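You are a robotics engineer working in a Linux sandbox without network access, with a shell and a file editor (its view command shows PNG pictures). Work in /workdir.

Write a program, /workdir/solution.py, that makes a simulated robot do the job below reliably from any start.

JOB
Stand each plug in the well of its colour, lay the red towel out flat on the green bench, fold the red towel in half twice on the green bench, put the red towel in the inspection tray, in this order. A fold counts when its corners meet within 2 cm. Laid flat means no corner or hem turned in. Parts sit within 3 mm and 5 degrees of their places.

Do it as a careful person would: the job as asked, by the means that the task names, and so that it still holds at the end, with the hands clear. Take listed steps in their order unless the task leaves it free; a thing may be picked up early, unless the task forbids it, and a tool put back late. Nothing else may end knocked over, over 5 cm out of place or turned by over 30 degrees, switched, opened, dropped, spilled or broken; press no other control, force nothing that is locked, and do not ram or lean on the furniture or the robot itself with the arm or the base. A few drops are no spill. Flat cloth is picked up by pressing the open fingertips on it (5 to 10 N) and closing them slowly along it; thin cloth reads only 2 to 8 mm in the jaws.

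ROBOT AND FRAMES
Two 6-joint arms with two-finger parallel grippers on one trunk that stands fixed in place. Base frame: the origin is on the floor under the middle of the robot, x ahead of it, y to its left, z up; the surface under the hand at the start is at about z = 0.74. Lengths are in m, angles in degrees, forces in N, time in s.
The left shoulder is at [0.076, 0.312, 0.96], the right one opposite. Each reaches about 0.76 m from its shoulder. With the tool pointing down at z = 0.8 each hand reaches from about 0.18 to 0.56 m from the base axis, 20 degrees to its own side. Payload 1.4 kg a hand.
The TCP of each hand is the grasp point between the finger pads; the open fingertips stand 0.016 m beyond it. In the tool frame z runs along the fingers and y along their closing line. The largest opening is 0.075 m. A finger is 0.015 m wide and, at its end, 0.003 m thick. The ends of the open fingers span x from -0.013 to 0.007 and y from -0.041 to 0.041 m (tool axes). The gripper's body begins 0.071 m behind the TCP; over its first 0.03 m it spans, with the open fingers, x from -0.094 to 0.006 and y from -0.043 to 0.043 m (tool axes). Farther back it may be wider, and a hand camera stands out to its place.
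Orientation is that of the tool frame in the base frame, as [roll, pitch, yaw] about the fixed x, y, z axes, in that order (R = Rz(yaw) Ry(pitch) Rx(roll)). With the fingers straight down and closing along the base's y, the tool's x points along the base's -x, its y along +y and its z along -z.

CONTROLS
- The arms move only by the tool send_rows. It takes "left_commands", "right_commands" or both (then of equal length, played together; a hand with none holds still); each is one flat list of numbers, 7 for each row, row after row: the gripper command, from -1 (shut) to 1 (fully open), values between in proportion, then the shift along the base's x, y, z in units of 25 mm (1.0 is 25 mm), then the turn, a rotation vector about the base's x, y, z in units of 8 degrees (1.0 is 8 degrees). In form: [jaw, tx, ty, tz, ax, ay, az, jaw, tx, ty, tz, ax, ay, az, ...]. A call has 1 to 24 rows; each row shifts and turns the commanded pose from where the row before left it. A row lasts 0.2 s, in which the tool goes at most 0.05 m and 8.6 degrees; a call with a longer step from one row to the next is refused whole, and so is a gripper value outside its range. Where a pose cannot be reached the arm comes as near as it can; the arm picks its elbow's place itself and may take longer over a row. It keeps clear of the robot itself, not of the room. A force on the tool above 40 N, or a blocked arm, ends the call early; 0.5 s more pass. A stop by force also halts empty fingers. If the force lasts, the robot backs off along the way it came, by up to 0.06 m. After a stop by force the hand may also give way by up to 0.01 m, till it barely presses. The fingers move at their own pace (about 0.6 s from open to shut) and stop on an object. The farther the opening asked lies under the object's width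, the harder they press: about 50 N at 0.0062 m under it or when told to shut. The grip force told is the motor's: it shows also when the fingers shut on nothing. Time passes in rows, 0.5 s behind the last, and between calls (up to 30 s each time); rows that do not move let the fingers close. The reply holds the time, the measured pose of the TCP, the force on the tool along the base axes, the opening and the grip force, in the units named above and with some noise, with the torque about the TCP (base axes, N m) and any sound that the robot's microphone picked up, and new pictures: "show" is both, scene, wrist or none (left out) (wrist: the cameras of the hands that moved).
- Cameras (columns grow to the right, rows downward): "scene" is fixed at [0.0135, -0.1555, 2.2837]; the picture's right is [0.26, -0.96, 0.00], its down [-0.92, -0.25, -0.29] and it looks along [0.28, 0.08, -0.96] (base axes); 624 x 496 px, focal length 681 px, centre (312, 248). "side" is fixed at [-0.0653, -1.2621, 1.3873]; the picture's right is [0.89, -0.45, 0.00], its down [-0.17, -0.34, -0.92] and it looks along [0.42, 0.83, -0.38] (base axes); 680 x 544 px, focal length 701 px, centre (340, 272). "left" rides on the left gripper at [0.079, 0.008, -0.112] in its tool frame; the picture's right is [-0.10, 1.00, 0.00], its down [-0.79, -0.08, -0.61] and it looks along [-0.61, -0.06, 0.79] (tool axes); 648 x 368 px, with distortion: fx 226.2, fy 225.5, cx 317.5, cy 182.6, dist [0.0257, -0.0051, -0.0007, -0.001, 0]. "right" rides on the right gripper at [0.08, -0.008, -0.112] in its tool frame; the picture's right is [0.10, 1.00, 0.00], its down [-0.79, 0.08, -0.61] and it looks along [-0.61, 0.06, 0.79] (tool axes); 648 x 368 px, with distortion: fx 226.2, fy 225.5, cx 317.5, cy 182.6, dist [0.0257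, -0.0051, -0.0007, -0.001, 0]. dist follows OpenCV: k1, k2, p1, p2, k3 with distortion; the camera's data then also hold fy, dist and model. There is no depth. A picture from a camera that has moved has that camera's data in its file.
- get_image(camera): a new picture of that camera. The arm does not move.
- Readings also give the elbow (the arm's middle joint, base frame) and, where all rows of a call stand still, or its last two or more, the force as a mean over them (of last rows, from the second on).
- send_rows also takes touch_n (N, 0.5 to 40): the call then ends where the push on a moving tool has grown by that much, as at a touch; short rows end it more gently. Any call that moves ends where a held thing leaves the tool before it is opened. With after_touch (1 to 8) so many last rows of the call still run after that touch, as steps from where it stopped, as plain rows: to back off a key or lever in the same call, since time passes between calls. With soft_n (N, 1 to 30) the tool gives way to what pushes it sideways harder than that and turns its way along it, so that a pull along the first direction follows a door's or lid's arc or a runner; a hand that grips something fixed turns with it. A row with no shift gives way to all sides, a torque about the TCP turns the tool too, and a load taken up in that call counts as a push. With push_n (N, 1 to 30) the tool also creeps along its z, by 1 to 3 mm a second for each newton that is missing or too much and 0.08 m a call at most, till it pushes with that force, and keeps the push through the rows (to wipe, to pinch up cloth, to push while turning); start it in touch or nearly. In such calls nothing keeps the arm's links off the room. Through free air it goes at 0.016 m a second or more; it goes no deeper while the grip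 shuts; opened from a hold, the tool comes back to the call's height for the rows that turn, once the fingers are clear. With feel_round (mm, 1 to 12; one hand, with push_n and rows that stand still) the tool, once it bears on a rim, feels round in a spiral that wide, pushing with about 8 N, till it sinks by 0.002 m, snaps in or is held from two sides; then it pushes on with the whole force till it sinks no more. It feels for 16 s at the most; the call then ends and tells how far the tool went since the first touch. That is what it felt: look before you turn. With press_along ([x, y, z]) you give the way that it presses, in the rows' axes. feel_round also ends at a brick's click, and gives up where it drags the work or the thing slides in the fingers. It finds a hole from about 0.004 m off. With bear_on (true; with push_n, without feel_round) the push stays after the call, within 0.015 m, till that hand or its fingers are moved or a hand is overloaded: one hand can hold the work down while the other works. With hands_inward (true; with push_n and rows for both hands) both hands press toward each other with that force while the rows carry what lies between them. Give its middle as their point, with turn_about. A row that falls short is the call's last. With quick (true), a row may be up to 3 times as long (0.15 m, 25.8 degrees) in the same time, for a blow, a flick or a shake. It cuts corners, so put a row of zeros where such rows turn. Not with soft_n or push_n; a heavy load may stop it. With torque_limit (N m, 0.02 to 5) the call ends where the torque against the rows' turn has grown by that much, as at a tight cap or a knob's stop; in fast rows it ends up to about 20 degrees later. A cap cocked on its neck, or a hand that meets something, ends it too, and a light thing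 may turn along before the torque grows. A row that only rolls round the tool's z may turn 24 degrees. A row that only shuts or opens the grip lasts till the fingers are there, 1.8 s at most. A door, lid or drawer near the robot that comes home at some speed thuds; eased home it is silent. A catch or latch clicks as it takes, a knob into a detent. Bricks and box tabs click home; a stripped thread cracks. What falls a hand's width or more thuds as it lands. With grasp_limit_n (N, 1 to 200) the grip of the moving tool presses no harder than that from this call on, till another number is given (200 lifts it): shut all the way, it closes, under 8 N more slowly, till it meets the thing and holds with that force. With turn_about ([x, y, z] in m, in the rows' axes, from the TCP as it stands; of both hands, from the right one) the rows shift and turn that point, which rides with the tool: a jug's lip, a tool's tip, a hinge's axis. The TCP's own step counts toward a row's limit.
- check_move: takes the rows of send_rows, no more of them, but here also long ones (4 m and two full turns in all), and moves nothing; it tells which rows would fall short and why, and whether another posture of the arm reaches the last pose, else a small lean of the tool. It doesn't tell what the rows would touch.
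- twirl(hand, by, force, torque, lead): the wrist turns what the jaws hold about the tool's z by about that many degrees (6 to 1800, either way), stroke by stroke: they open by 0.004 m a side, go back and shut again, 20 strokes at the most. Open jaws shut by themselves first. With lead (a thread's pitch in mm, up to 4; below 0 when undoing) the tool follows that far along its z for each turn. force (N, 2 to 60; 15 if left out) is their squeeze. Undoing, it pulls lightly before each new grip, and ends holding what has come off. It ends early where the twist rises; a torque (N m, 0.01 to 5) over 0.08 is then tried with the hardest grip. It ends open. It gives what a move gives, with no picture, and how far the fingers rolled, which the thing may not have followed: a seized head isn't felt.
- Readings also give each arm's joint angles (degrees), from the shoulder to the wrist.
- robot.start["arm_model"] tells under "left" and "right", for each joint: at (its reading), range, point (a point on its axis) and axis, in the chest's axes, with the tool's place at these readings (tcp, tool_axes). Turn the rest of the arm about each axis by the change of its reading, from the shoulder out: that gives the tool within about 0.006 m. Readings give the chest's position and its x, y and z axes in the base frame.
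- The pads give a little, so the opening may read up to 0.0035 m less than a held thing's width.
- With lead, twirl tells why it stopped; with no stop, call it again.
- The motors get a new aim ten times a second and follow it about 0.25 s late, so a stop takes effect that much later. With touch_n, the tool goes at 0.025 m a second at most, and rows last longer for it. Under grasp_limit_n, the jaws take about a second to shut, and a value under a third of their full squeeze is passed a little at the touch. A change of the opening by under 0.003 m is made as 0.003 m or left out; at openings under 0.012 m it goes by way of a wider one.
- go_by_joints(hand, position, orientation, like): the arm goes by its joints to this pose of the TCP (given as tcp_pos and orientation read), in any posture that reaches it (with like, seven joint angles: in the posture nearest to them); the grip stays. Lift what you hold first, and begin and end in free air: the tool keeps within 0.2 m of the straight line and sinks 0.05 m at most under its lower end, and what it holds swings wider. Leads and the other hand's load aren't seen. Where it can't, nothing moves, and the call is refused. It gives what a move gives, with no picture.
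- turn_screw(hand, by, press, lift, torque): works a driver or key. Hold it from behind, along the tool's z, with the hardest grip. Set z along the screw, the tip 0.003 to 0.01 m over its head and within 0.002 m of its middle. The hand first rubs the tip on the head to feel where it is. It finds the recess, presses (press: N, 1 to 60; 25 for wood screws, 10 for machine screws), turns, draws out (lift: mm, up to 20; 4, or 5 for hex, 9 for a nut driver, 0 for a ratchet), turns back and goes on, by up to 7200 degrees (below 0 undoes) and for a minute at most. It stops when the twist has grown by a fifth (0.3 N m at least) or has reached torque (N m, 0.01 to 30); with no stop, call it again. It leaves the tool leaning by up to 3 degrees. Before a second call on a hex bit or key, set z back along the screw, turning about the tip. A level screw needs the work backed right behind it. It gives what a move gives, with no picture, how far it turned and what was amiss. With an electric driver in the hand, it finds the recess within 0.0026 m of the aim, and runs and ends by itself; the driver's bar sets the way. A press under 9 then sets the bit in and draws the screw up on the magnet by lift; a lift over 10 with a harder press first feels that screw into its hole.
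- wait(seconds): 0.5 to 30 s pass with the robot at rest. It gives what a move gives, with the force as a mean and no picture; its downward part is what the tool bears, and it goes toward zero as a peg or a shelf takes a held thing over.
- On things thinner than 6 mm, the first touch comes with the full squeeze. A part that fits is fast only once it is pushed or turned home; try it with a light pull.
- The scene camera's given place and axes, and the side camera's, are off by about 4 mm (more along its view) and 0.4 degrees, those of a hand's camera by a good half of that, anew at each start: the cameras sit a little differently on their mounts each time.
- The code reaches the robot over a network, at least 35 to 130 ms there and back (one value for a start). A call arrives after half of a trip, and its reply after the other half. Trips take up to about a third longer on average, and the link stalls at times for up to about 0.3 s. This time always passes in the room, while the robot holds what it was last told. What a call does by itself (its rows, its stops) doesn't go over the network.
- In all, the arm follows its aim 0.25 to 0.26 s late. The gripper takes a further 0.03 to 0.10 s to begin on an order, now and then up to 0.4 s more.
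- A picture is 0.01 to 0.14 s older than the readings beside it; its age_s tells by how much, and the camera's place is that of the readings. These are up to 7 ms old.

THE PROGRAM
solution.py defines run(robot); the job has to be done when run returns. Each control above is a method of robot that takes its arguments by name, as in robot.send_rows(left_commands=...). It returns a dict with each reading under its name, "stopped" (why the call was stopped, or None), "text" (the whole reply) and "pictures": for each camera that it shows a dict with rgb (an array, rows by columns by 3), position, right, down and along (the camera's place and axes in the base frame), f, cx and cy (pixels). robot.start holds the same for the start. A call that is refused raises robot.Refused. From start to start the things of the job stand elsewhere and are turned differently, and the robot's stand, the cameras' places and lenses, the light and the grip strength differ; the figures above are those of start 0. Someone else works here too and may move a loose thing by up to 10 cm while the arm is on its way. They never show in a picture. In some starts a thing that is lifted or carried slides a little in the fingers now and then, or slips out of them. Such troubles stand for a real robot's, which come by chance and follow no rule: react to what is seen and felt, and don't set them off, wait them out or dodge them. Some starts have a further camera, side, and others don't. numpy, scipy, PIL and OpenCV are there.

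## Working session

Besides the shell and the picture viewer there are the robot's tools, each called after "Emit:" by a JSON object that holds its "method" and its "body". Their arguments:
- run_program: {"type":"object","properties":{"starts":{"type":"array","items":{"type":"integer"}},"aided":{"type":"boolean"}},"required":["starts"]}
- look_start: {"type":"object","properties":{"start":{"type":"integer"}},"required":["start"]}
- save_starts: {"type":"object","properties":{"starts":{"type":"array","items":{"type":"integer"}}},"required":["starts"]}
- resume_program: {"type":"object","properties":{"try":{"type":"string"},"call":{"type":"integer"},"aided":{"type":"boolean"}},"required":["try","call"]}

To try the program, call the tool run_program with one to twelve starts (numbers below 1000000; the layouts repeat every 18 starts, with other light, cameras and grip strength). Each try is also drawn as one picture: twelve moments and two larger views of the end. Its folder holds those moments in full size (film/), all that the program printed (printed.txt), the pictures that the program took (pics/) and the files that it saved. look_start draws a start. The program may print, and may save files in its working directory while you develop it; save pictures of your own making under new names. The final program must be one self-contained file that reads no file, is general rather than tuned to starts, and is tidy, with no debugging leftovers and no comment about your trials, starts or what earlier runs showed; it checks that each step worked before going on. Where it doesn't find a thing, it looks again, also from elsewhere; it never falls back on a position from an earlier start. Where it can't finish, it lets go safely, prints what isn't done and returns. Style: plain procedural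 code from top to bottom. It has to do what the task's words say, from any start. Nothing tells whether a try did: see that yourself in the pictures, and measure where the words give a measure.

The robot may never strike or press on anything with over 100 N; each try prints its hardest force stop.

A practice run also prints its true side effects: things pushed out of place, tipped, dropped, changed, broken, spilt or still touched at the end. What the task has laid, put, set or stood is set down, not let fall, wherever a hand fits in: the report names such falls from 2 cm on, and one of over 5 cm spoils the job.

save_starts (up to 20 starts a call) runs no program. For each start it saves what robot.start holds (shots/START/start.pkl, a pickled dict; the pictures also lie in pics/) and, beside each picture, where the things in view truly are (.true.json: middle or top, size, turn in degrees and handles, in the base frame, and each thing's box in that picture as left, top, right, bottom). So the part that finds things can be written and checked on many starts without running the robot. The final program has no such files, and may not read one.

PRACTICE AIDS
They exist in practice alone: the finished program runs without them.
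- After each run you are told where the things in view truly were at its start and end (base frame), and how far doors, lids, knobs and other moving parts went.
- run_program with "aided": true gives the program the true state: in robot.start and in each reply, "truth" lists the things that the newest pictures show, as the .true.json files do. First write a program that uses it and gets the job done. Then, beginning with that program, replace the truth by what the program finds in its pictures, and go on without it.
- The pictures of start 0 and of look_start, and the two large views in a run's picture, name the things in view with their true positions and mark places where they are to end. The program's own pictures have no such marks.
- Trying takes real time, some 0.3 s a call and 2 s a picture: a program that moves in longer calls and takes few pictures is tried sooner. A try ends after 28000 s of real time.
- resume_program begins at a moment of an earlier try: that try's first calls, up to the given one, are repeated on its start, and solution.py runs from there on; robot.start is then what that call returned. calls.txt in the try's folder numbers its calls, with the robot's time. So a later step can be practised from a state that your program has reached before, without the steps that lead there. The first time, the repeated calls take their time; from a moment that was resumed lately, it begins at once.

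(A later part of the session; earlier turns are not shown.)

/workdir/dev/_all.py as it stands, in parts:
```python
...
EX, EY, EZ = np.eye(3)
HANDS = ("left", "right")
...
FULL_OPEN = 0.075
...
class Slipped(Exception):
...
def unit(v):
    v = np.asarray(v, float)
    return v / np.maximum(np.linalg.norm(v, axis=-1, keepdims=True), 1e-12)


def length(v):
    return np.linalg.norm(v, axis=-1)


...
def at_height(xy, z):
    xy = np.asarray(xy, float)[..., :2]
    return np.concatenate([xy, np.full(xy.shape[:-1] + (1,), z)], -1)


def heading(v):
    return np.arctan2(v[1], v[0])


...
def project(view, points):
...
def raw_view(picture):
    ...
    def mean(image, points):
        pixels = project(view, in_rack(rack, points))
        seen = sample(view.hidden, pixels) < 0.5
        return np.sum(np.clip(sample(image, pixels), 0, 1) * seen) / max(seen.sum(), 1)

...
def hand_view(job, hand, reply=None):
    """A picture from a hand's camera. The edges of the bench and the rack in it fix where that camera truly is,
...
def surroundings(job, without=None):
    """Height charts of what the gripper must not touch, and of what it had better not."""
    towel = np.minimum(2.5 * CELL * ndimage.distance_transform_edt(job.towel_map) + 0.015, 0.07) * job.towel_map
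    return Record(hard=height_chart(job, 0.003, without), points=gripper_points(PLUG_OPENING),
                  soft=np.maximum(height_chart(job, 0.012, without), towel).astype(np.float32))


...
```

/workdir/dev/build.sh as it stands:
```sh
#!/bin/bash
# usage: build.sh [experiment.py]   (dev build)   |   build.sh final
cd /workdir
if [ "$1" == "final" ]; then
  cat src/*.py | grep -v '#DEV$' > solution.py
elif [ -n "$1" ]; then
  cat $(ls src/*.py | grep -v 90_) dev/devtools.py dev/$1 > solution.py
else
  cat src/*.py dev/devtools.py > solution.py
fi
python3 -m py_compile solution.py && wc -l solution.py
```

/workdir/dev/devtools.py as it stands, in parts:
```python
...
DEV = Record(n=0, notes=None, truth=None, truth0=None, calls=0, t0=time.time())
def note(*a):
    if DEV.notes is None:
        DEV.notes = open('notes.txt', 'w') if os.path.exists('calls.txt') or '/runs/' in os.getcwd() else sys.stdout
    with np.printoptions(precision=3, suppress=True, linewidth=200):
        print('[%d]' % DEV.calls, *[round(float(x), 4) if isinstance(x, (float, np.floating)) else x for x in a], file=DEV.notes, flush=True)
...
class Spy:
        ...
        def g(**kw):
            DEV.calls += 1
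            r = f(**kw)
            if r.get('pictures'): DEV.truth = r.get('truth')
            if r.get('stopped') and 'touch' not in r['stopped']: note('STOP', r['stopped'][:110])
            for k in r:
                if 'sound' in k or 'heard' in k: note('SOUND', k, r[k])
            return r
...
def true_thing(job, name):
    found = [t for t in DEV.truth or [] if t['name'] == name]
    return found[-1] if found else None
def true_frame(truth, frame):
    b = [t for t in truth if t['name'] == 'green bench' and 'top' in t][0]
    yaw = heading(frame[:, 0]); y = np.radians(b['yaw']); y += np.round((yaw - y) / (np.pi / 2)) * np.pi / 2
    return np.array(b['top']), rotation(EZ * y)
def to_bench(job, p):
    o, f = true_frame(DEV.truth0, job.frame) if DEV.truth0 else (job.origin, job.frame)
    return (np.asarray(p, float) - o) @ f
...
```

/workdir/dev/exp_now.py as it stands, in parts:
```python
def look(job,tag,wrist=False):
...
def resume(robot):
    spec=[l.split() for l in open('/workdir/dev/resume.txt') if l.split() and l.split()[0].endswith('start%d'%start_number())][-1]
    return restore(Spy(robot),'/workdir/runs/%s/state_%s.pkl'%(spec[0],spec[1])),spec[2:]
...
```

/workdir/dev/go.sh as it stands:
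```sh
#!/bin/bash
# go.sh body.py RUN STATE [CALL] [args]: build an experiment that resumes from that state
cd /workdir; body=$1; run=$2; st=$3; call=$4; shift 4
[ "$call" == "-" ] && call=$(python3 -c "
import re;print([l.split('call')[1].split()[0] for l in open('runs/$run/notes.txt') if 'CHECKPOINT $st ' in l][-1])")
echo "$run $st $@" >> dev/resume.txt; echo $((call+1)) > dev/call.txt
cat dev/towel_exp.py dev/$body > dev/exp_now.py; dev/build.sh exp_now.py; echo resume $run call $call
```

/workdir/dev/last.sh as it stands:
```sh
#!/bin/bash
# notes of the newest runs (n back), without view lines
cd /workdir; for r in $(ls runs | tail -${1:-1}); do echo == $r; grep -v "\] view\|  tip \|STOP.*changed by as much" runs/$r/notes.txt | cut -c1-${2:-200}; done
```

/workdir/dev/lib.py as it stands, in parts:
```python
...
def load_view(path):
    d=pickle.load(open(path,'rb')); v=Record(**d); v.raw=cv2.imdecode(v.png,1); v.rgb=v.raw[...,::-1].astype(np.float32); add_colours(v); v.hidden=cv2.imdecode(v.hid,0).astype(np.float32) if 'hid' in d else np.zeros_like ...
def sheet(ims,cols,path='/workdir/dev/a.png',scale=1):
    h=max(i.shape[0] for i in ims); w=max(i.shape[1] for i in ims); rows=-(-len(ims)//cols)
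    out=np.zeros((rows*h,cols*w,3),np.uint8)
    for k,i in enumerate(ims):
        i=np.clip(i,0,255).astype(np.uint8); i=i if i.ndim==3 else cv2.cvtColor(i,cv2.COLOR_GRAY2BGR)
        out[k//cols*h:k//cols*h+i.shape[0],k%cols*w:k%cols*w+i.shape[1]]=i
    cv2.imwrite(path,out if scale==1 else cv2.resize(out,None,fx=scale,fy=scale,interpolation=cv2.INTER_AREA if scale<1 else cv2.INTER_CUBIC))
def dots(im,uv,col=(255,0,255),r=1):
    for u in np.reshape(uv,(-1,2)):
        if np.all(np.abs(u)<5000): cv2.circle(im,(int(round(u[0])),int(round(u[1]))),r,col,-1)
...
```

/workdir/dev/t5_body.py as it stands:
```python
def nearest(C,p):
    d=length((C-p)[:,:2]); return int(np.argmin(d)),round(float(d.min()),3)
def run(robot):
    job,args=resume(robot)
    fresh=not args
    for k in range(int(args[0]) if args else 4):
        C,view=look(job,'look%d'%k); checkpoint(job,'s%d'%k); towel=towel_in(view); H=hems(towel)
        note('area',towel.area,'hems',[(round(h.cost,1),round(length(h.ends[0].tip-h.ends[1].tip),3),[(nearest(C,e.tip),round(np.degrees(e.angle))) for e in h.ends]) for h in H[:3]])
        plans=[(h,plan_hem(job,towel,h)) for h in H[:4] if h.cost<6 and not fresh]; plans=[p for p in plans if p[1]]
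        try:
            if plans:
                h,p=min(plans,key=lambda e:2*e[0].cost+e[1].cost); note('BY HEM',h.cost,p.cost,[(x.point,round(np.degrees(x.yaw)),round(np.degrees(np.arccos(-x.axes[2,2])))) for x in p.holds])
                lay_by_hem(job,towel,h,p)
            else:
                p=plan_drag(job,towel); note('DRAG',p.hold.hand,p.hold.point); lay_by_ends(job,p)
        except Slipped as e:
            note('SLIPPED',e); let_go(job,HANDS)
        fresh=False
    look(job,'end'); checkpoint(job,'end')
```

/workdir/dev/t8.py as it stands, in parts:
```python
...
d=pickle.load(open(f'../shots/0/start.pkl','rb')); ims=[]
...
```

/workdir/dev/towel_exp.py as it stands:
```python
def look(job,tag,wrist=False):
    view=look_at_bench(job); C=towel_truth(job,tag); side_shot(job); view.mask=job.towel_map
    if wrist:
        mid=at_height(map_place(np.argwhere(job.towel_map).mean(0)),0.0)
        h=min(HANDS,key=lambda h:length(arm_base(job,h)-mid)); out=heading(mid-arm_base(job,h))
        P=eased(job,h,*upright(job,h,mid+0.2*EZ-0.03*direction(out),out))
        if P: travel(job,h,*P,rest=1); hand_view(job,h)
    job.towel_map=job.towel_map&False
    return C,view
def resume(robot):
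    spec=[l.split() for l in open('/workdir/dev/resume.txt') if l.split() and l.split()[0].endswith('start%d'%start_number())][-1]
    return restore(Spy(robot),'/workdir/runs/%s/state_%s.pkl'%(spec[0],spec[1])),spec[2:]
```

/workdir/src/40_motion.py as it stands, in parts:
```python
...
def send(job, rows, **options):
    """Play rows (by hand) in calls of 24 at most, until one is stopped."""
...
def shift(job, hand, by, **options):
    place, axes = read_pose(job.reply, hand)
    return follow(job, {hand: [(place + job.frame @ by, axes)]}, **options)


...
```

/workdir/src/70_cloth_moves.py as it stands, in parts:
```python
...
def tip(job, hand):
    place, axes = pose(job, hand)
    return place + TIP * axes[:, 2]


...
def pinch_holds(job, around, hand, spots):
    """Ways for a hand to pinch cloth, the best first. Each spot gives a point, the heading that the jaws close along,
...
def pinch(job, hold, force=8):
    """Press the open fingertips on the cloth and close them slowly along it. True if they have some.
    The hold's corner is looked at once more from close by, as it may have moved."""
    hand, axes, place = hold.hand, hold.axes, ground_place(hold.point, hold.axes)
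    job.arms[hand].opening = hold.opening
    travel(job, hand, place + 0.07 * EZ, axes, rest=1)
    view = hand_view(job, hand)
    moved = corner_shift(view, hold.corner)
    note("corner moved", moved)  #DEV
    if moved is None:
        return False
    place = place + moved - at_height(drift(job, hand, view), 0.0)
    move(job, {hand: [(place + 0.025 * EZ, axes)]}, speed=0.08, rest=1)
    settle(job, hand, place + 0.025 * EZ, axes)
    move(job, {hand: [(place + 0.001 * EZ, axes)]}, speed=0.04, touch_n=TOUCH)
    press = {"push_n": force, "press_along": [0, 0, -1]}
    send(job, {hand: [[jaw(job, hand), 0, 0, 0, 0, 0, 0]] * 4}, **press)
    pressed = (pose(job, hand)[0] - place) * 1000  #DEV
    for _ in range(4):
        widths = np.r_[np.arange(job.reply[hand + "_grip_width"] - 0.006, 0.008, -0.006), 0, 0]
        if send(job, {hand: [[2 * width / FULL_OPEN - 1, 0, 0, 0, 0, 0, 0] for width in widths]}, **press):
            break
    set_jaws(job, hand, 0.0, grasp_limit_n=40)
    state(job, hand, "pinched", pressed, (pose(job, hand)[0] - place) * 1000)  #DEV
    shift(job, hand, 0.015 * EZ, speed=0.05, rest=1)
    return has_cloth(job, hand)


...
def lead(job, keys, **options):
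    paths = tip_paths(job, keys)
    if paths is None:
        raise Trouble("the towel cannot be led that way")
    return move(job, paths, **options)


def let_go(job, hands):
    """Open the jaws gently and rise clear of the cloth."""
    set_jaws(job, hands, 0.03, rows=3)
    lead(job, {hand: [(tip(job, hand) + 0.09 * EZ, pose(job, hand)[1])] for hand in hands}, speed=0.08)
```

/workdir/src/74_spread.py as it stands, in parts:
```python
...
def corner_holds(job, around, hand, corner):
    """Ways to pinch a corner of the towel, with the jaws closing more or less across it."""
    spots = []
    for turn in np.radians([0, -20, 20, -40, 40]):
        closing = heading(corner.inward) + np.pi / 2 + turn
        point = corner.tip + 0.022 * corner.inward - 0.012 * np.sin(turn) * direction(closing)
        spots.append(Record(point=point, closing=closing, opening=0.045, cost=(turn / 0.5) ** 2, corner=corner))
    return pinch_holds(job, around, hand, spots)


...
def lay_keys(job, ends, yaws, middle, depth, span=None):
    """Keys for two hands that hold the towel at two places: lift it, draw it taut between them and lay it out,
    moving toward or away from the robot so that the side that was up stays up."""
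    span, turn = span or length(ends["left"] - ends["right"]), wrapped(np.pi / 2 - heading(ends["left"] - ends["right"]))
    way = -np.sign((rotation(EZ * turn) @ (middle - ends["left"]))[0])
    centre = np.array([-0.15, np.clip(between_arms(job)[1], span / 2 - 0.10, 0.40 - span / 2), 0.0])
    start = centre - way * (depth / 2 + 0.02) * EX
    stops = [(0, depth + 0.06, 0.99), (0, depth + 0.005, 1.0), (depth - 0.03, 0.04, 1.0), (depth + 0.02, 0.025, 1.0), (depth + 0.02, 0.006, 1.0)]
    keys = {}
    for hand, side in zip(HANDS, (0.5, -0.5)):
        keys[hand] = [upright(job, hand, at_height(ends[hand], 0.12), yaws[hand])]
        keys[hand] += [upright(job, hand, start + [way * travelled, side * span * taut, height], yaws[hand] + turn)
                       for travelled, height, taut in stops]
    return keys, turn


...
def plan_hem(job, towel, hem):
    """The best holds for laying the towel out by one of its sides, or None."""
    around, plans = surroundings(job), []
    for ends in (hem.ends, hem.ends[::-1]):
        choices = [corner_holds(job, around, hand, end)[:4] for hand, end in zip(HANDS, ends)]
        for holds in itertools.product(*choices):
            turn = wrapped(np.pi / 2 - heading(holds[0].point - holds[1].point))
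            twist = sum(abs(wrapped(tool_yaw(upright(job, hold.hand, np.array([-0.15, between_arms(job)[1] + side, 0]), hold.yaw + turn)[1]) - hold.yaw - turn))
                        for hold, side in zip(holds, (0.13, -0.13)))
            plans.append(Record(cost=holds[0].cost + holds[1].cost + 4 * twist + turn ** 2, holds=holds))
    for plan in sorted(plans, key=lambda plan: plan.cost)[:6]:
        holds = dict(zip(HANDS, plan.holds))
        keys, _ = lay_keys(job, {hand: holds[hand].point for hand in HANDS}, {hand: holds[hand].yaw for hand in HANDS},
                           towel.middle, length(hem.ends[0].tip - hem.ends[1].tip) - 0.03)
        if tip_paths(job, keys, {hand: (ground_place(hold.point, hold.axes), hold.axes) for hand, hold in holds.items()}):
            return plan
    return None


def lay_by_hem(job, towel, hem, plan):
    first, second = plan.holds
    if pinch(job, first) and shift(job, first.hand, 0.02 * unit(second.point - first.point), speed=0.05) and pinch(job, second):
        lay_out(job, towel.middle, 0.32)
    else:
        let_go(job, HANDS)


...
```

```bash
cd /workdir; dev/last.sh 1 230; python3 dev/tw.py 1 side,scene,left,right 6 230 1
```

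```text
== 017_start0
[335] TOWEL look0 [-0.096  0.04   0.003 -0.29  -0.15   0.009 -0.035  0.059  0.008 -0.282  0.263  0.001] open 0.45 top 0.03 sides [0.29  0.272 0.33  0.32 ]
[336] CHECKPOINT s0 call 336 clock 577.3
[336] area 0.0522 hems [(np.float64(0.3), np.float64(0.317), [((1, 0.013), 71), ((2, 0.004), 92)]), (np.float64(0.9), np.float64(0.32), [((2, 0.004), 92), ((3, 0.006), 78)]), (np.float64(1.6), np.float64(0.294), [((2, 0.004), 92),
[336] BY HEM 0.2553 2.249 [(array([-0.062,  0.063,  0.   ]), 22, 12), (array([-0.278, -0.117,  0.   ]), 67, 0)]
[339] corner moved [0.004 0.001 0.   ]
[346] pinched left [-0.056  0.066  0.017] F [-3.7, 2.4, 9.2] w 0.0023 40.1  [ 0.059 -0.301  0.263] [-0.32   1.303  0.181]
[351] corner moved [ 0.003 -0.001  0.   ]
[355] STOP stopped in row 1 (right hand): the held thing left the tool; the commanded pose is now the measured one
[356] STOP stopped in row 4 (right hand): the held thing left the tool; the commanded pose is now the measured one
[358] pinched right [-0.275 -0.122  0.016] F [-1.9, -0.6, 7.8] w 0.0031 50.0  [-0.489 -1.201  0.17 ] [ 0.756 -1.021  0.066]
[365]   taut 3 0.29 [4.304 5.203]
[366] TOWEL hanging [-0.346 -0.135  0.108 -0.331 -0.13   0.377 -0.323  0.19   0.38  -0.334  0.171  0.088] open 0.12 top 0.411 sides [0.307 0.269 0.32  0.293]
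[375] TOWEL look1 [-0.199 -0.148  0.001  0.017 -0.143  0.001  0.037  0.2    0.002 -0.303  0.182  0.008] open 0.83 top 0.032 sides [0.346 0.216 0.344 0.341]
[376] CHECKPOINT s1 call 376 clock 659.5
[376] area 0.1005 hems [(np.float64(0.6), np.float64(0.332), [((1, 0.008), 76), ((2, 0.008), 104)]), (np.float64(0.7), np.float64(0.333), [((2, 0.008), 104), ((3, 0.005), 116)]), (np.float64(1.0), np.float64(0.337), [((3, 0.005), 
[376] BY HEM 0.9761 0.9787 [(array([-0.284,  0.164,  0.   ]), -37, 15), (array([-0.213, -0.131,  0.   ]), 62, 0)]
[379] corner moved [-0.001  0.002  0.   ]
[386] pinched left [-0.298  0.175  0.019] F [0.7, -0.4, 9.7] w 0.002 49.8  [-2.93   2.432  0.955] [-6.861  4.981  0.712]
[391] corner moved [-0.019  0.011  0.   ]
[399] pinched right [-0.233 -0.123  0.018] F [2.5, 1.4, 10.4] w 0.0027 49.7  [0.979 0.151 1.306] [ 1.729 -1.167  1.636]
[409]   taut 6 0.3213 [4.007 4.974]
[410] TOWEL hanging [ 0.03  -0.117  0.375  0.004 -0.134  0.144  0.021  0.149  0.07   0.013  0.204  0.387] open 0.11 top 0.405 sides [0.322 0.233 0.293 0.322]
[418] TOWEL end [-0.295 -0.11   0.001 -0.049 -0.149  0.001  0.023  0.195  0.001 -0.321  0.23   0.01 ] open 0.85 top 0.021 sides [0.341 0.249 0.351 0.346]
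[419] CHECKPOINT end call 419 clock 735.2
14
```

View /workdir/dev/a.png

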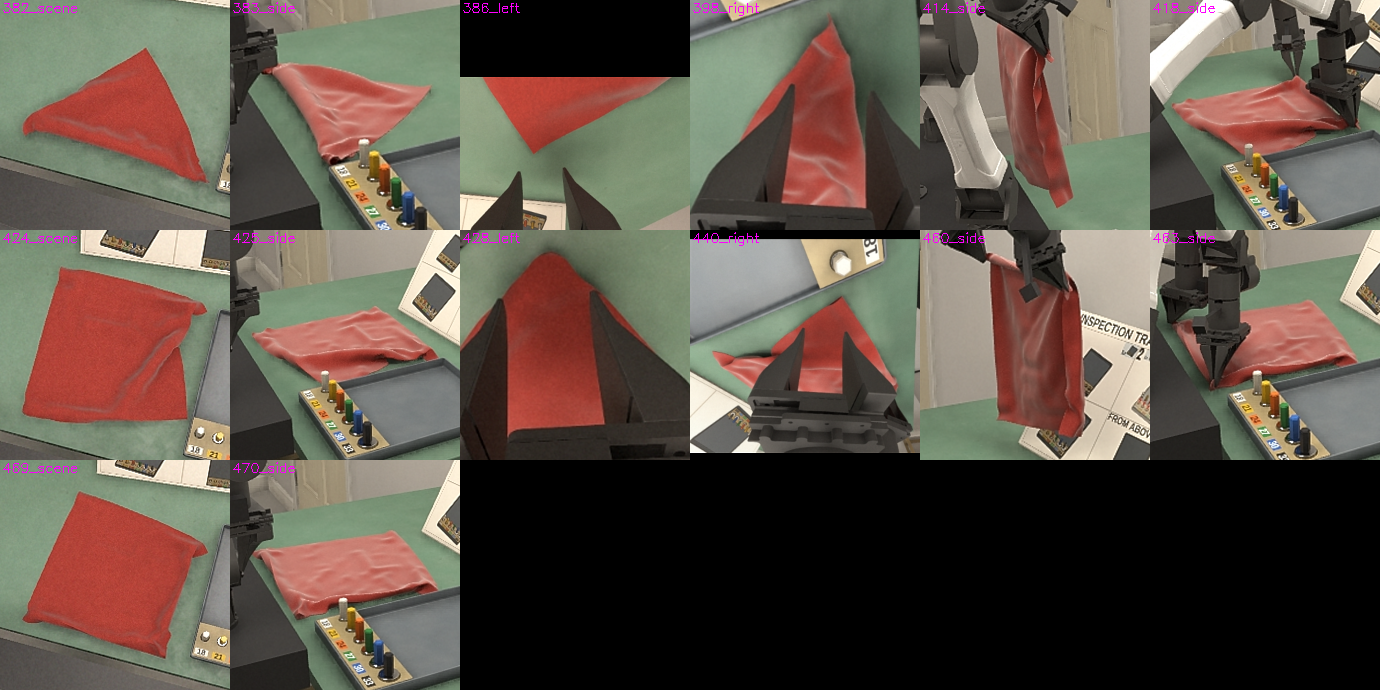

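```bash
cd /workdir; python3 - <<'EOF'
import cv2,numpy as np,glob,json
ims=[]
for f in ['017_start0/pics/460_side','017_start0/pics/470_side','016_start0/pics/623_side']:
    i=cv2.imread('runs/'+f+'.png'); g=i.astype(np.float32); red=(g[...,2]-g[...,1]-np.abs(g[...,1]-g[...,0]))/(g.sum(2)+30)>0.13
    y,x=np.nonzero(red); c=(np.percentile(x,1)+np.percentile(x,99))/2,(np.percentile(y,1)+np.percentile(y,99))/2; k=2.6; S=520
    o=cv2.warpAffine(i,np.array([[k,0,S/2-k*c[0]],[0,k,S/2-k*c[1]]]),(S,S),flags=cv2.INTER_CUBIC)
    ims.append(np.clip((o/255.)**0.8*255,0,255).astype(np.uint8))
cv2.imwrite('dev/a.png',np.hstack(ims))
EOF
ls runs/017_start0/pics | tail -8
```

```text
460_side.json
460_side.png
463_side.json
463_side.png
469_scene.json
469_scene.png
470_side.json
470_side.png
```

View /workdir/dev/a.png

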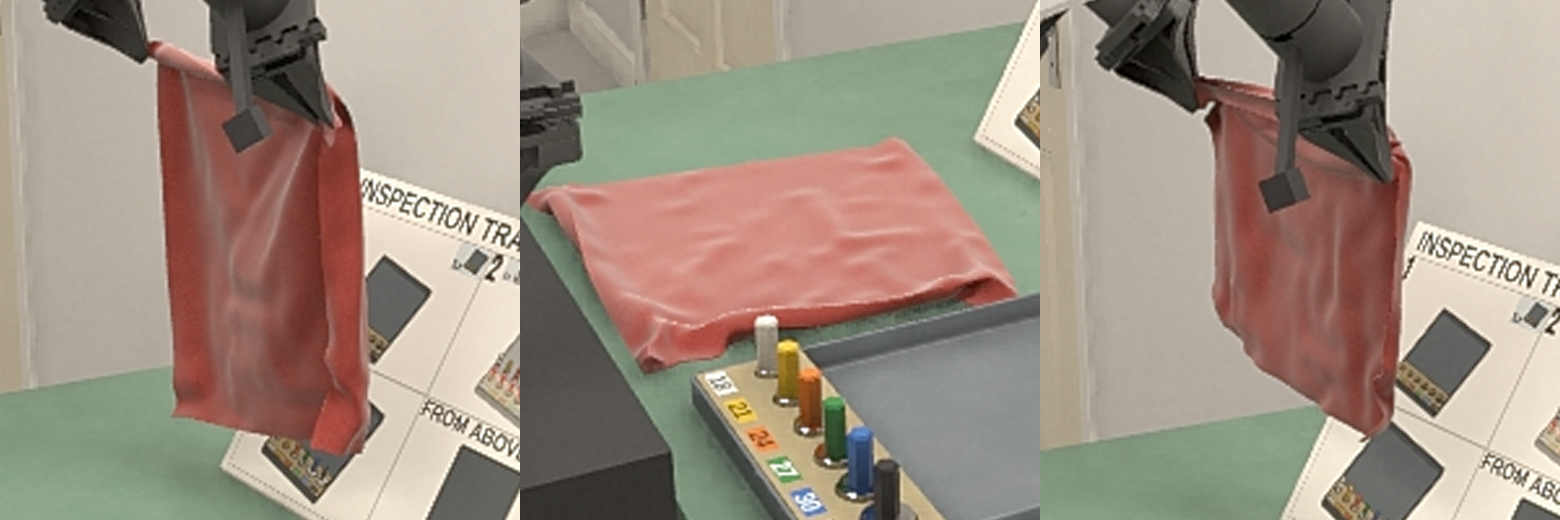

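```bash
cd /workdir/dev; cat > t33.py <<'EOF'
from t29 import *
v=load_view(sorted(glob.glob('../runs/017_start0/v/*scene.pkl'))[-1]); o,F=true_frame(v.truth0,v.frame)
ims=[]
for f,C in (('414_side',[-0.346,-0.135,0.108,-0.331,-0.13,0.377,-0.323,0.19,0.38,-0.334,0.171,0.088]),('460_side',[0.03,-0.117,0.375,0.004,-0.134,0.144,0.021,0.149,0.07,0.013,0.204,0.387]),('470_side',[-0.295,-0.11,0.001,-0.049,-0.149,0.001,0.023,0.195,0.001,-0.321,0.23,0.01])):
    i=cv2.imread(f'../runs/017_start0/pics/{f}.png'); d=json.load(open(f'../runs/017_start0/pics/{f}.json')); d['rgb']=i; w=raw_view(d)
    uv=project(w,np.reshape(C,(4,3))@F.T+o); c=uv.mean(0); k=2.4; S=500
    M=np.array([[k,0,S/2-k*c[0]],[0,k,S/2-k*c[1]]]); im=cv2.warpAffine(i,M,(S,S),flags=cv2.INTER_CUBIC)
    for n,u in enumerate(uv@M[:,:2].T+M[:,2]): dots(im,u,(0,255,255),3); cv2.putText(im,str(n),tuple(np.int32(u+4).tolist()),0,0.6,(0,255,255),2)
    ims.append(im)
sheet(ims,3)
EOF
python3 t33.py
```

```text
(no output)
```

View /workdir/dev/a.png

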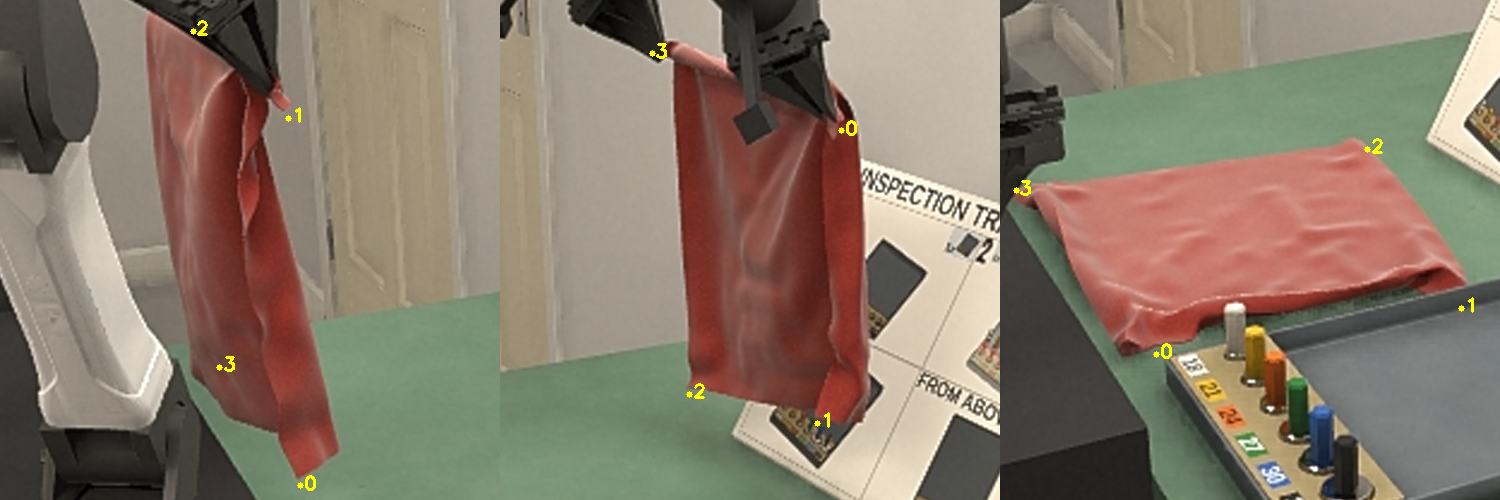

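```bash
cd /workdir; python3 - <<'EOF'
p='src/70_cloth_moves.py'; s=open(p).read()
s=s.replace('''        widths = np.r_[np.arange(job.reply[hand + "_grip_width"] - 0.006, 0.008, -0.006), 0, 0]
        if send(job, {hand: [[2 * width / FULL_OPEN - 1, 0, 0, 0, 0, 0, 0] for width in widths]}, **press):
''','''        widths = np.r_[np.arange(job.reply[hand + "_grip_width"], 0.008, -0.006), 0, 0]
        rows = [[2 * width / FULL_OPEN - 1, *job.frame @ hold.creep * -closed / 0.025, 0, 0, 0]
                for width, closed in zip(widths[1:], np.diff(widths))]
        if send(job, {hand: rows}, **press):
''')
open(p,'w').write(s)
p='src/74_spread.py'; s=open(p).read()
s=s.replace('''cost=(turn / 0.5) ** 2, corner=corner))
    return pinch_holds(job, around, hand, spots)
''','''cost=(turn / 0.5) ** 2, corner=corner, creep=np.zeros(3)))
    return pinch_holds(job, around, hand, spots)


def hem_holds(job, around, hand, corner, along, across):
    """Ways to pinch the end of a hem, best with the jaws closing square to it, like a peg on a line."""
    spots = []
    for turn in np.radians([0, 22, 45, 68, 90, -22, -45]):
        closing = np.cos(turn) * across + np.sin(turn) * along
        outer = corner.tip + (0.016 - 0.006 * np.sin(turn)) * along + (0.016 - 0.006 * np.cos(turn)) * across
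        outer = outer + 0.03 * max(-np.sin(turn), 0) * along
        spots.append(Record(point=outer + 0.018 * closing, closing=heading(closing), opening=0.036, creep=0.6 * closing,
                            cost=(turn / 0.5) ** 2, corner=corner))
    return pinch_holds(job, around, hand, spots)
''')
s=s.replace('''        choices = [corner_holds(job, around, hand, end)[:4] for hand, end in zip(HANDS, ends)]
''','''        along, across = unit(ends[1].tip - ends[0].tip), unit(np.cross(EZ, hem.ends[1].tip - hem.ends[0].tip))
        choices = [hem_holds(job, around, hand, end, way * along, across)[:4] for hand, end, way in zip(HANDS, ends, (1, -1))]
''')
s=s.replace('span / 2 - 0.10, 0.40 - span / 2','span / 2 - 0.085, 0.40 - span / 2')
s=s.replace('''    if pinch(job, first) and shift(job, first.hand, 0.02 * unit(second.point - first.point), speed=0.05) and pinch(job, second):
''','''    if pinch(job, first) and pinch(job, second):
''')
open(p,'w').write(s)
p='dev/t5_body.py'; s=open(p).read()
s=s.replace("plans=[(h,plan_hem","H=[h for h in H if len(args)<=k+1 or sorted(nearest(C,e.tip)[0] for e in h.ends)==sorted(map(int,args[k+1]))]\n        plans=[(h,plan_hem").replace("if h.cost<6 and not fresh","if (h.cost<6 or len(args)>k+1) and not fresh")
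open(p,'w').write(s)
EOF
dev/go.sh t5_body.py 017_start0 end - 2 03 03
```

```text
1936 solution.py
resume 017_start0 call 419
```

Emit:
{"method": "resume_program", "body": {"try": "017_start0", "call": 419, "aided": true}}

```text
start 0: the program ran to its end; ended at 880 s after 76 calls; force stops 0; side effects: none; picture: runs/018_start0/film.png
truly, at the start (base frame, m): white setting plug middle [0.318, 0.309, 0.768], turned -30.0 degrees; yellow setting plug middle [0.687, 0.296, 0.768], turned -27.0 degrees; orange setting plug middle [0.59, 0.326, 0.768], turned -151.0 degrees; green setting plug middle [0.267, 0.227, 0.768], turned 3.0 degrees; blue setting plug middle [0.408, 0.246, 0.768], turned -118.0 degrees; black setting plug middle [0.359, 0.365, 0.768], turned 67.0 degrees; red towel middle [0.366, 0.099, 0.758], its own corners [[0.391, 0.105, 0.741], [0.464, 0.021, 0.759], [0.309, 0.124, 0.751], [0.295, 0.215, 0.741]], 23% lying open; green bench top [0.548, -0.03, 0.74], turned -90.0 degrees; inspection tray top [0.447, -0.32, 0.744], turned -90.0 degrees; inspection tray middle [0.408, -0.32, 0.752], turned -90.0 degrees; inspection leaflet middle [0.744, -0.063, 0.873], turned -84.0 degrees
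truly, at the end (base frame, m): white setting plug middle [0.294, -0.218, 0.776], turned -135.0 degrees; yellow setting plug middle [0.294, -0.258, 0.776], turned -31.0 degrees; orange setting plug middle [0.294, -0.298, 0.776], turned 150.0 degrees; green setting plug middle [0.294, -0.338, 0.776], turned -14.0 degrees; blue setting plug middle [0.294, -0.378, 0.776], turned 136.0 degrees; black setting plug middle [0.294, -0.418, 0.776], turned -107.0 degrees; red towel middle [0.348, 0.039, 0.743], its own corners [[0.273, -0.13, 0.741], [0.442, -0.128, 0.741], [0.517, 0.21, 0.741], [0.248, 0.223, 0.741]], 78% lying open; green bench top [0.548, -0.03, 0.74], turned -90.0 degrees; inspection tray top [0.447, -0.32, 0.744], turned -90.0 degrees; inspection tray middle [0.408, -0.32, 0.752], turned -90.0 degrees
```

```bash
cd /workdir; dev/last.sh 1 200; python3 dev/tw.py 1 side,scene 5 280 2
```

```text
== 018_start0
[421] TOWEL look0 [-0.295 -0.11   0.001 -0.049 -0.149  0.001  0.023  0.195  0.001 -0.321  0.23   0.01 ] open 0.85 top 0.021 sides [0.341 0.249 0.351 0.346]
[422] CHECKPOINT s0 call 422 clock 736.5
[422] area 0.1034 hems [(np.float64(0.1), np.float64(0.337), [((2, 0.007), 107), ((3, 0.006), 92)]), (np.float64(0.1), np.float64(0.335), [((3, 0.006), 92), ((0, 0.023), 95)]), (np.float64(0.5), np.fl
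[422] BY HEM 0.0998 0.5135 [(array([-0.288,  0.212,  0.   ]), -90, 0), (array([-0.29, -0.09,  0.  ]), 90, 0)]
[425] corner moved [-0.004  0.     0.   ]
[430] pinched left [-0.277  0.218  0.017] F [-3.2, -0.5, 7.2] w 0.0023 49.6  [-0.466 -0.408  1.287] [13.954  4.268  1.472]
[434] corner moved [-0.008  0.002  0.   ]
[440] pinched right [-0.282 -0.096  0.018] F [-2.5, 0.5, 7.8] w 0.002 50.5  [-0.778 -0.286  2.555] [14.367 -4.753  2.473]
[448]   taut 4 0.3336 [4.01  4.383]
[449] TOWEL hanging [ 0.028 -0.093  0.329  0.035 -0.139  0.134  0.013  0.202  0.084  0.019  0.234  0.361] open 0.11 top 0.389 sides [0.329 0.2   0.345 0.279]
[457] TOWEL look1 [-0.315 -0.082  0.002 -0.056 -0.111  0.001 -0.023  0.242  0.001 -0.343  0.255  0.007] open 0.86 top 0.028 sides [0.338 0.261 0.355 0.32 ]
[458] CHECKPOINT s1 call 458 clock 804.2
[458] area 0.1055 hems [(np.float64(0.1), np.float64(0.3), [((2, 0.006), 106), ((3, 0.019), 93)]), (np.float64(0.2), np.float64(0.346), [((1, 0.005), 91), ((2, 0.006), 106)]), (np.float64(1.2), np.flo
[458] BY HEM 1.1625 3.1106 [(array([-0.299,  0.248,  0.   ]), -92, 0), (array([-0.311, -0.062,  0.   ]), 88, 0)]
[461] corner moved [-0.011 -0.009  0.   ]
[467] pinched left [-0.296  0.246  0.019] F [-1.8, -0.4, 9.3] w 0.002 50.0  [-0.433  0.372  2.711] [14.124  4.877  2.502]
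[471] corner moved [-0.013  0.003  0.   ]
[476] pinched right [-0.307 -0.066  0.019] F [-1.9, -0.7, 6.3] w 0.002 50.4  [1.297 0.04  2.611] [16.261 -4.102  2.657]
[485]   taut 5 0.3247 [6.418 7.27 ]
[486] TOWEL hanging [ 0.026 -0.102  0.322  0.044 -0.13   0.136  0.029  0.216  0.105  0.021  0.235  0.347] open 0.1 top 0.394 sides [0.338 0.189 0.348 0.243]
[494] TOWEL end [-0.275 -0.1    0.001 -0.106 -0.098  0.001 -0.031  0.24   0.001 -0.3    0.253  0.001] open 0.78 top 0.027 sides [0.354 0.169 0.346 0.269]
[495] CHECKPOINT end call 495 clock 879.4
9
```

View /workdir/dev/a.png

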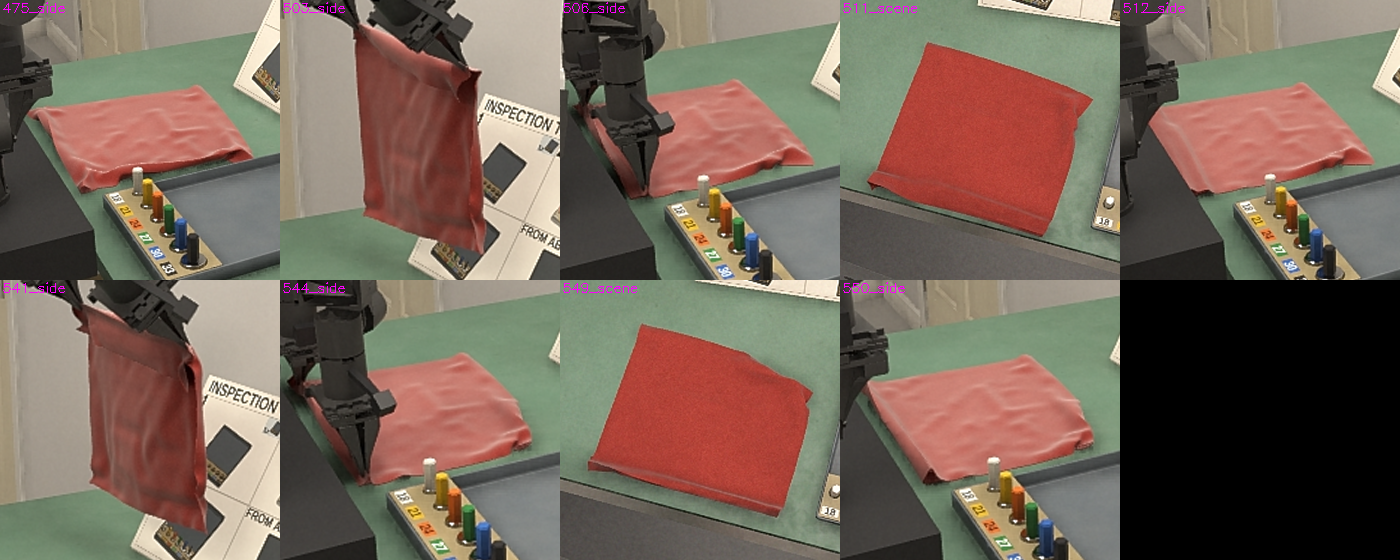

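```bash
cd /workdir; cat > dev/t6_body.py <<'EOF'
def truth_now(job,h):
    v=hand_view(job,h); return to_bench(job,true_thing(job,'red towel')['own_corners'])
STYLES={'pegS':((15,4),(15,26),0.6),'edge':((15,-8),(15,22),0.6),'edge0':((15,-4),(15,26),0),'strad':((25,-3),(-3,25),0),'tip':((-5,-5),(20,20),0.6),'acr':((30,10),(10,30),0),
        'edge15':((14,-8),(14,15),0.6),'tip15':((-5,-5),(15,15),0.6)}
def run(robot):
    job,args=resume(robot)
    C,view=look(job,'start'); around=surroundings(job)
    for name in args:
      for h,k,j,m in (('left',2,1,3),('right',1,2,0)):
        o,i,creep=STYLES[name]; u=unit(at_height(C[j]-C[k],0)); v=unit(np.cross(EZ,u)); v*=np.sign(v@(C[m]-C[k])); c0=at_height(C[k],0)
        u,v=(v,u)
        o,i=[c0+(p[0]*u+p[1]*v)/1000 for p in (o,i)]
        spot=Record(point=(o+i)/2,closing=heading(i-o),opening=length(i-o),creep=creep*unit(i-o),cost=0,corner=Record(tip=c0,inward=unit(u+v)))
        hold=pinch_holds(job,around,h,[spot])[0]; n0=DEV.calls
        ok=pinch(job,hold); t0=tip(job,h); w=job.reply[h+'_grip_width']; rel=None
        if ok:
            try:
                lead(job,{h:[(at_height(t0+0.05*unit(u+v),0.09),hold.axes)]},speed=0.1,rest=1); Cn=truth_now(job,h); rel=(Cn[k]-tip(job,h))@np.stack([u,v,EZ],1)*1000
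                lead(job,{h:[(at_height(t0-0.005*unit(u+v),0.025),hold.axes),(at_height(t0-0.005*unit(u+v),0.005),hold.axes)]},speed=0.08,rest=1)
            except Slipped: ok='slipped'
        let_go(job,[h]); C=truth_now(job,h)
        note('RESULT',name,h,ok,w,'lean',round(np.degrees(np.arccos(-hold.axes[2,2]))),'corner rel',rel,'after',(C[k]-c0)@np.stack([u,v,EZ],1)*1000)
EOF
dev/go.sh t6_body.py 018_start0 s1 - pegS edge edge0 strad tip acr edge15 tip15
```

```text
1938 solution.py
resume 018_start0 call 458
```

Emit:
{"method": "resume_program", "body": {"try": "018_start0", "call": 458, "aided": true}}

```text
start 0: the program ran to its end; ended at 1164 s after 280 calls; force stops 0; side effects: none; picture: runs/019_start0/film.png
truly, at the start (base frame, m): white setting plug middle [0.318, 0.309, 0.768], turned -30.0 degrees; yellow setting plug middle [0.687, 0.296, 0.768], turned -27.0 degrees; orange setting plug middle [0.59, 0.326, 0.768], turned -151.0 degrees; green setting plug middle [0.267, 0.227, 0.768], turned 3.0 degrees; blue setting plug middle [0.408, 0.246, 0.768], turned -118.0 degrees; black setting plug middle [0.359, 0.365, 0.768], turned 67.0 degrees; red towel middle [0.366, 0.099, 0.758], its own corners [[0.391, 0.105, 0.741], [0.464, 0.021, 0.759], [0.309, 0.124, 0.751], [0.295, 0.215, 0.741]], 23% lying open; green bench top [0.548, -0.03, 0.74], turned -90.0 degrees; inspection tray top [0.447, -0.32, 0.744], turned -90.0 degrees; inspection tray middle [0.408, -0.32, 0.752], turned -90.0 degrees; inspection leaflet middle [0.744, -0.063, 0.873], turned -84.0 degrees
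truly, at the end (base frame, m): white setting plug middle [0.294, -0.218, 0.776], turned -135.0 degrees; yellow setting plug middle [0.294, -0.258, 0.776], turned -31.0 degrees; orange setting plug middle [0.294, -0.298, 0.776], turned 150.0 degrees; green setting plug middle [0.294, -0.338, 0.776], turned -14.0 degrees; blue setting plug middle [0.294, -0.378, 0.776], turned 136.0 degrees; black setting plug middle [0.294, -0.418, 0.776], turned -107.0 degrees; red towel middle [0.406, 0.038, 0.742], its own corners [[0.28, -0.121, 0.741], [0.554, -0.142, 0.741], [0.592, 0.188, 0.75], [0.25, 0.222, 0.751]], 92% lying open; green bench top [0.548, -0.03, 0.74], turned -90.0 degrees; inspection tray top [0.447, -0.32, 0.744], turned -90.0 degrees; inspection leaflet middle [0.744, -0.063, 0.873], turned -84.0 degrees; inspection tray middle [0.408, -0.32, 0.752], turned -90.0 degrees
```

```bash
cd /workdir; dev/last.sh 1 200 | grep "RESULT\|moved" | paste - - | sed 's/\[[0-9]*\] //g; s/corner //g; s/RESULT//' | cut -c1-170
```

```text
moved [-0.004 -0.001  0.   ]	 pegS left True 0.0016 lean 12 rel [-11.358  -0.79    8.326] after [-2.736  7.779 13.   ]
moved [-0.001  0.005  0.   ]	 pegS right True 0.0012 lean 0 rel [  7.665 -25.584 -21.779] after [0.289 2.986 1.   ]
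moved [0.002 0.    0.   ]	 edge left True 0.0016 lean 12 rel [ 2.159 -0.452 11.372] after [ 2.694  3.277 20.   ]
moved [-0.     0.005  0.   ]	 edge right True 0.0016 lean 0 rel [-18.159  -3.337  -2.431] after [-6.705  3.612  1.   ]
moved [0.006 0.    0.   ]	 edge0 left True 0.002 lean 12 rel [ 0.503  0.118 20.652] after [ -4.975 -14.396  14.   ]
moved [-0.     0.004  0.   ]	 edge0 right True 0.0023 lean 0 rel [-18.696  -4.3     1.637] after [-3.502 -6.763  2.   ]
moved [0.001 0.001 0.   ]	 strad left True 0.0016 lean 12 rel [-1.902 -2.648  8.435] after [ 0.18  -1.992 10.   ]
moved [0.003 0.005 0.   ]	 strad right True 0.002 lean 0 rel [-16.487 -19.784   6.33 ] after [-12.628  -6.967   1.   ]
moved [-0.002 -0.003  0.   ]	 tip left True 0.0016 lean 12 rel [ 1.719 -1.466  7.521] after [ 4.494  6.388 21.   ]
moved [-0.003  0.003  0.   ]	 tip right True 0.002 lean 12 rel [-0.279 -3.914  2.711] after [1.179 3.951 1.   ]
moved [0.008 0.008 0.   ]	 acr left True 0.0023 lean 12 rel [-12.302 -11.707  15.885] after [-11.765  -4.646  23.   ]
moved [-0.003  0.002  0.   ]	 acr right True 0.0016 lean 0 rel [-25.168 -11.355  -8.337] after [-10.671  -9.281   1.   ]
moved [ 0.004 -0.001  0.   ]	 edge15 left True 0.0016 lean 24 rel [7.004 0.06  1.57 ] after [-5.129  1.641  9.   ]
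moved [-0.002  0.003  0.   ]	 edge15 right False 0.0 lean 12 rel None after [-6.725 -8.472  1.   ]
moved [-0.001 -0.002  0.   ]	 tip15 left True 0.0016 lean 24 rel [-3.739  3.375  3.443] after [-7.549  6.404 10.   ]
moved [-0.002  0.003  0.   ]	 tip15 right True 0.0016 lean 24 rel [ 0.75  -5.164 -3.85 ] after [4.632 6.599 1.   ]
```

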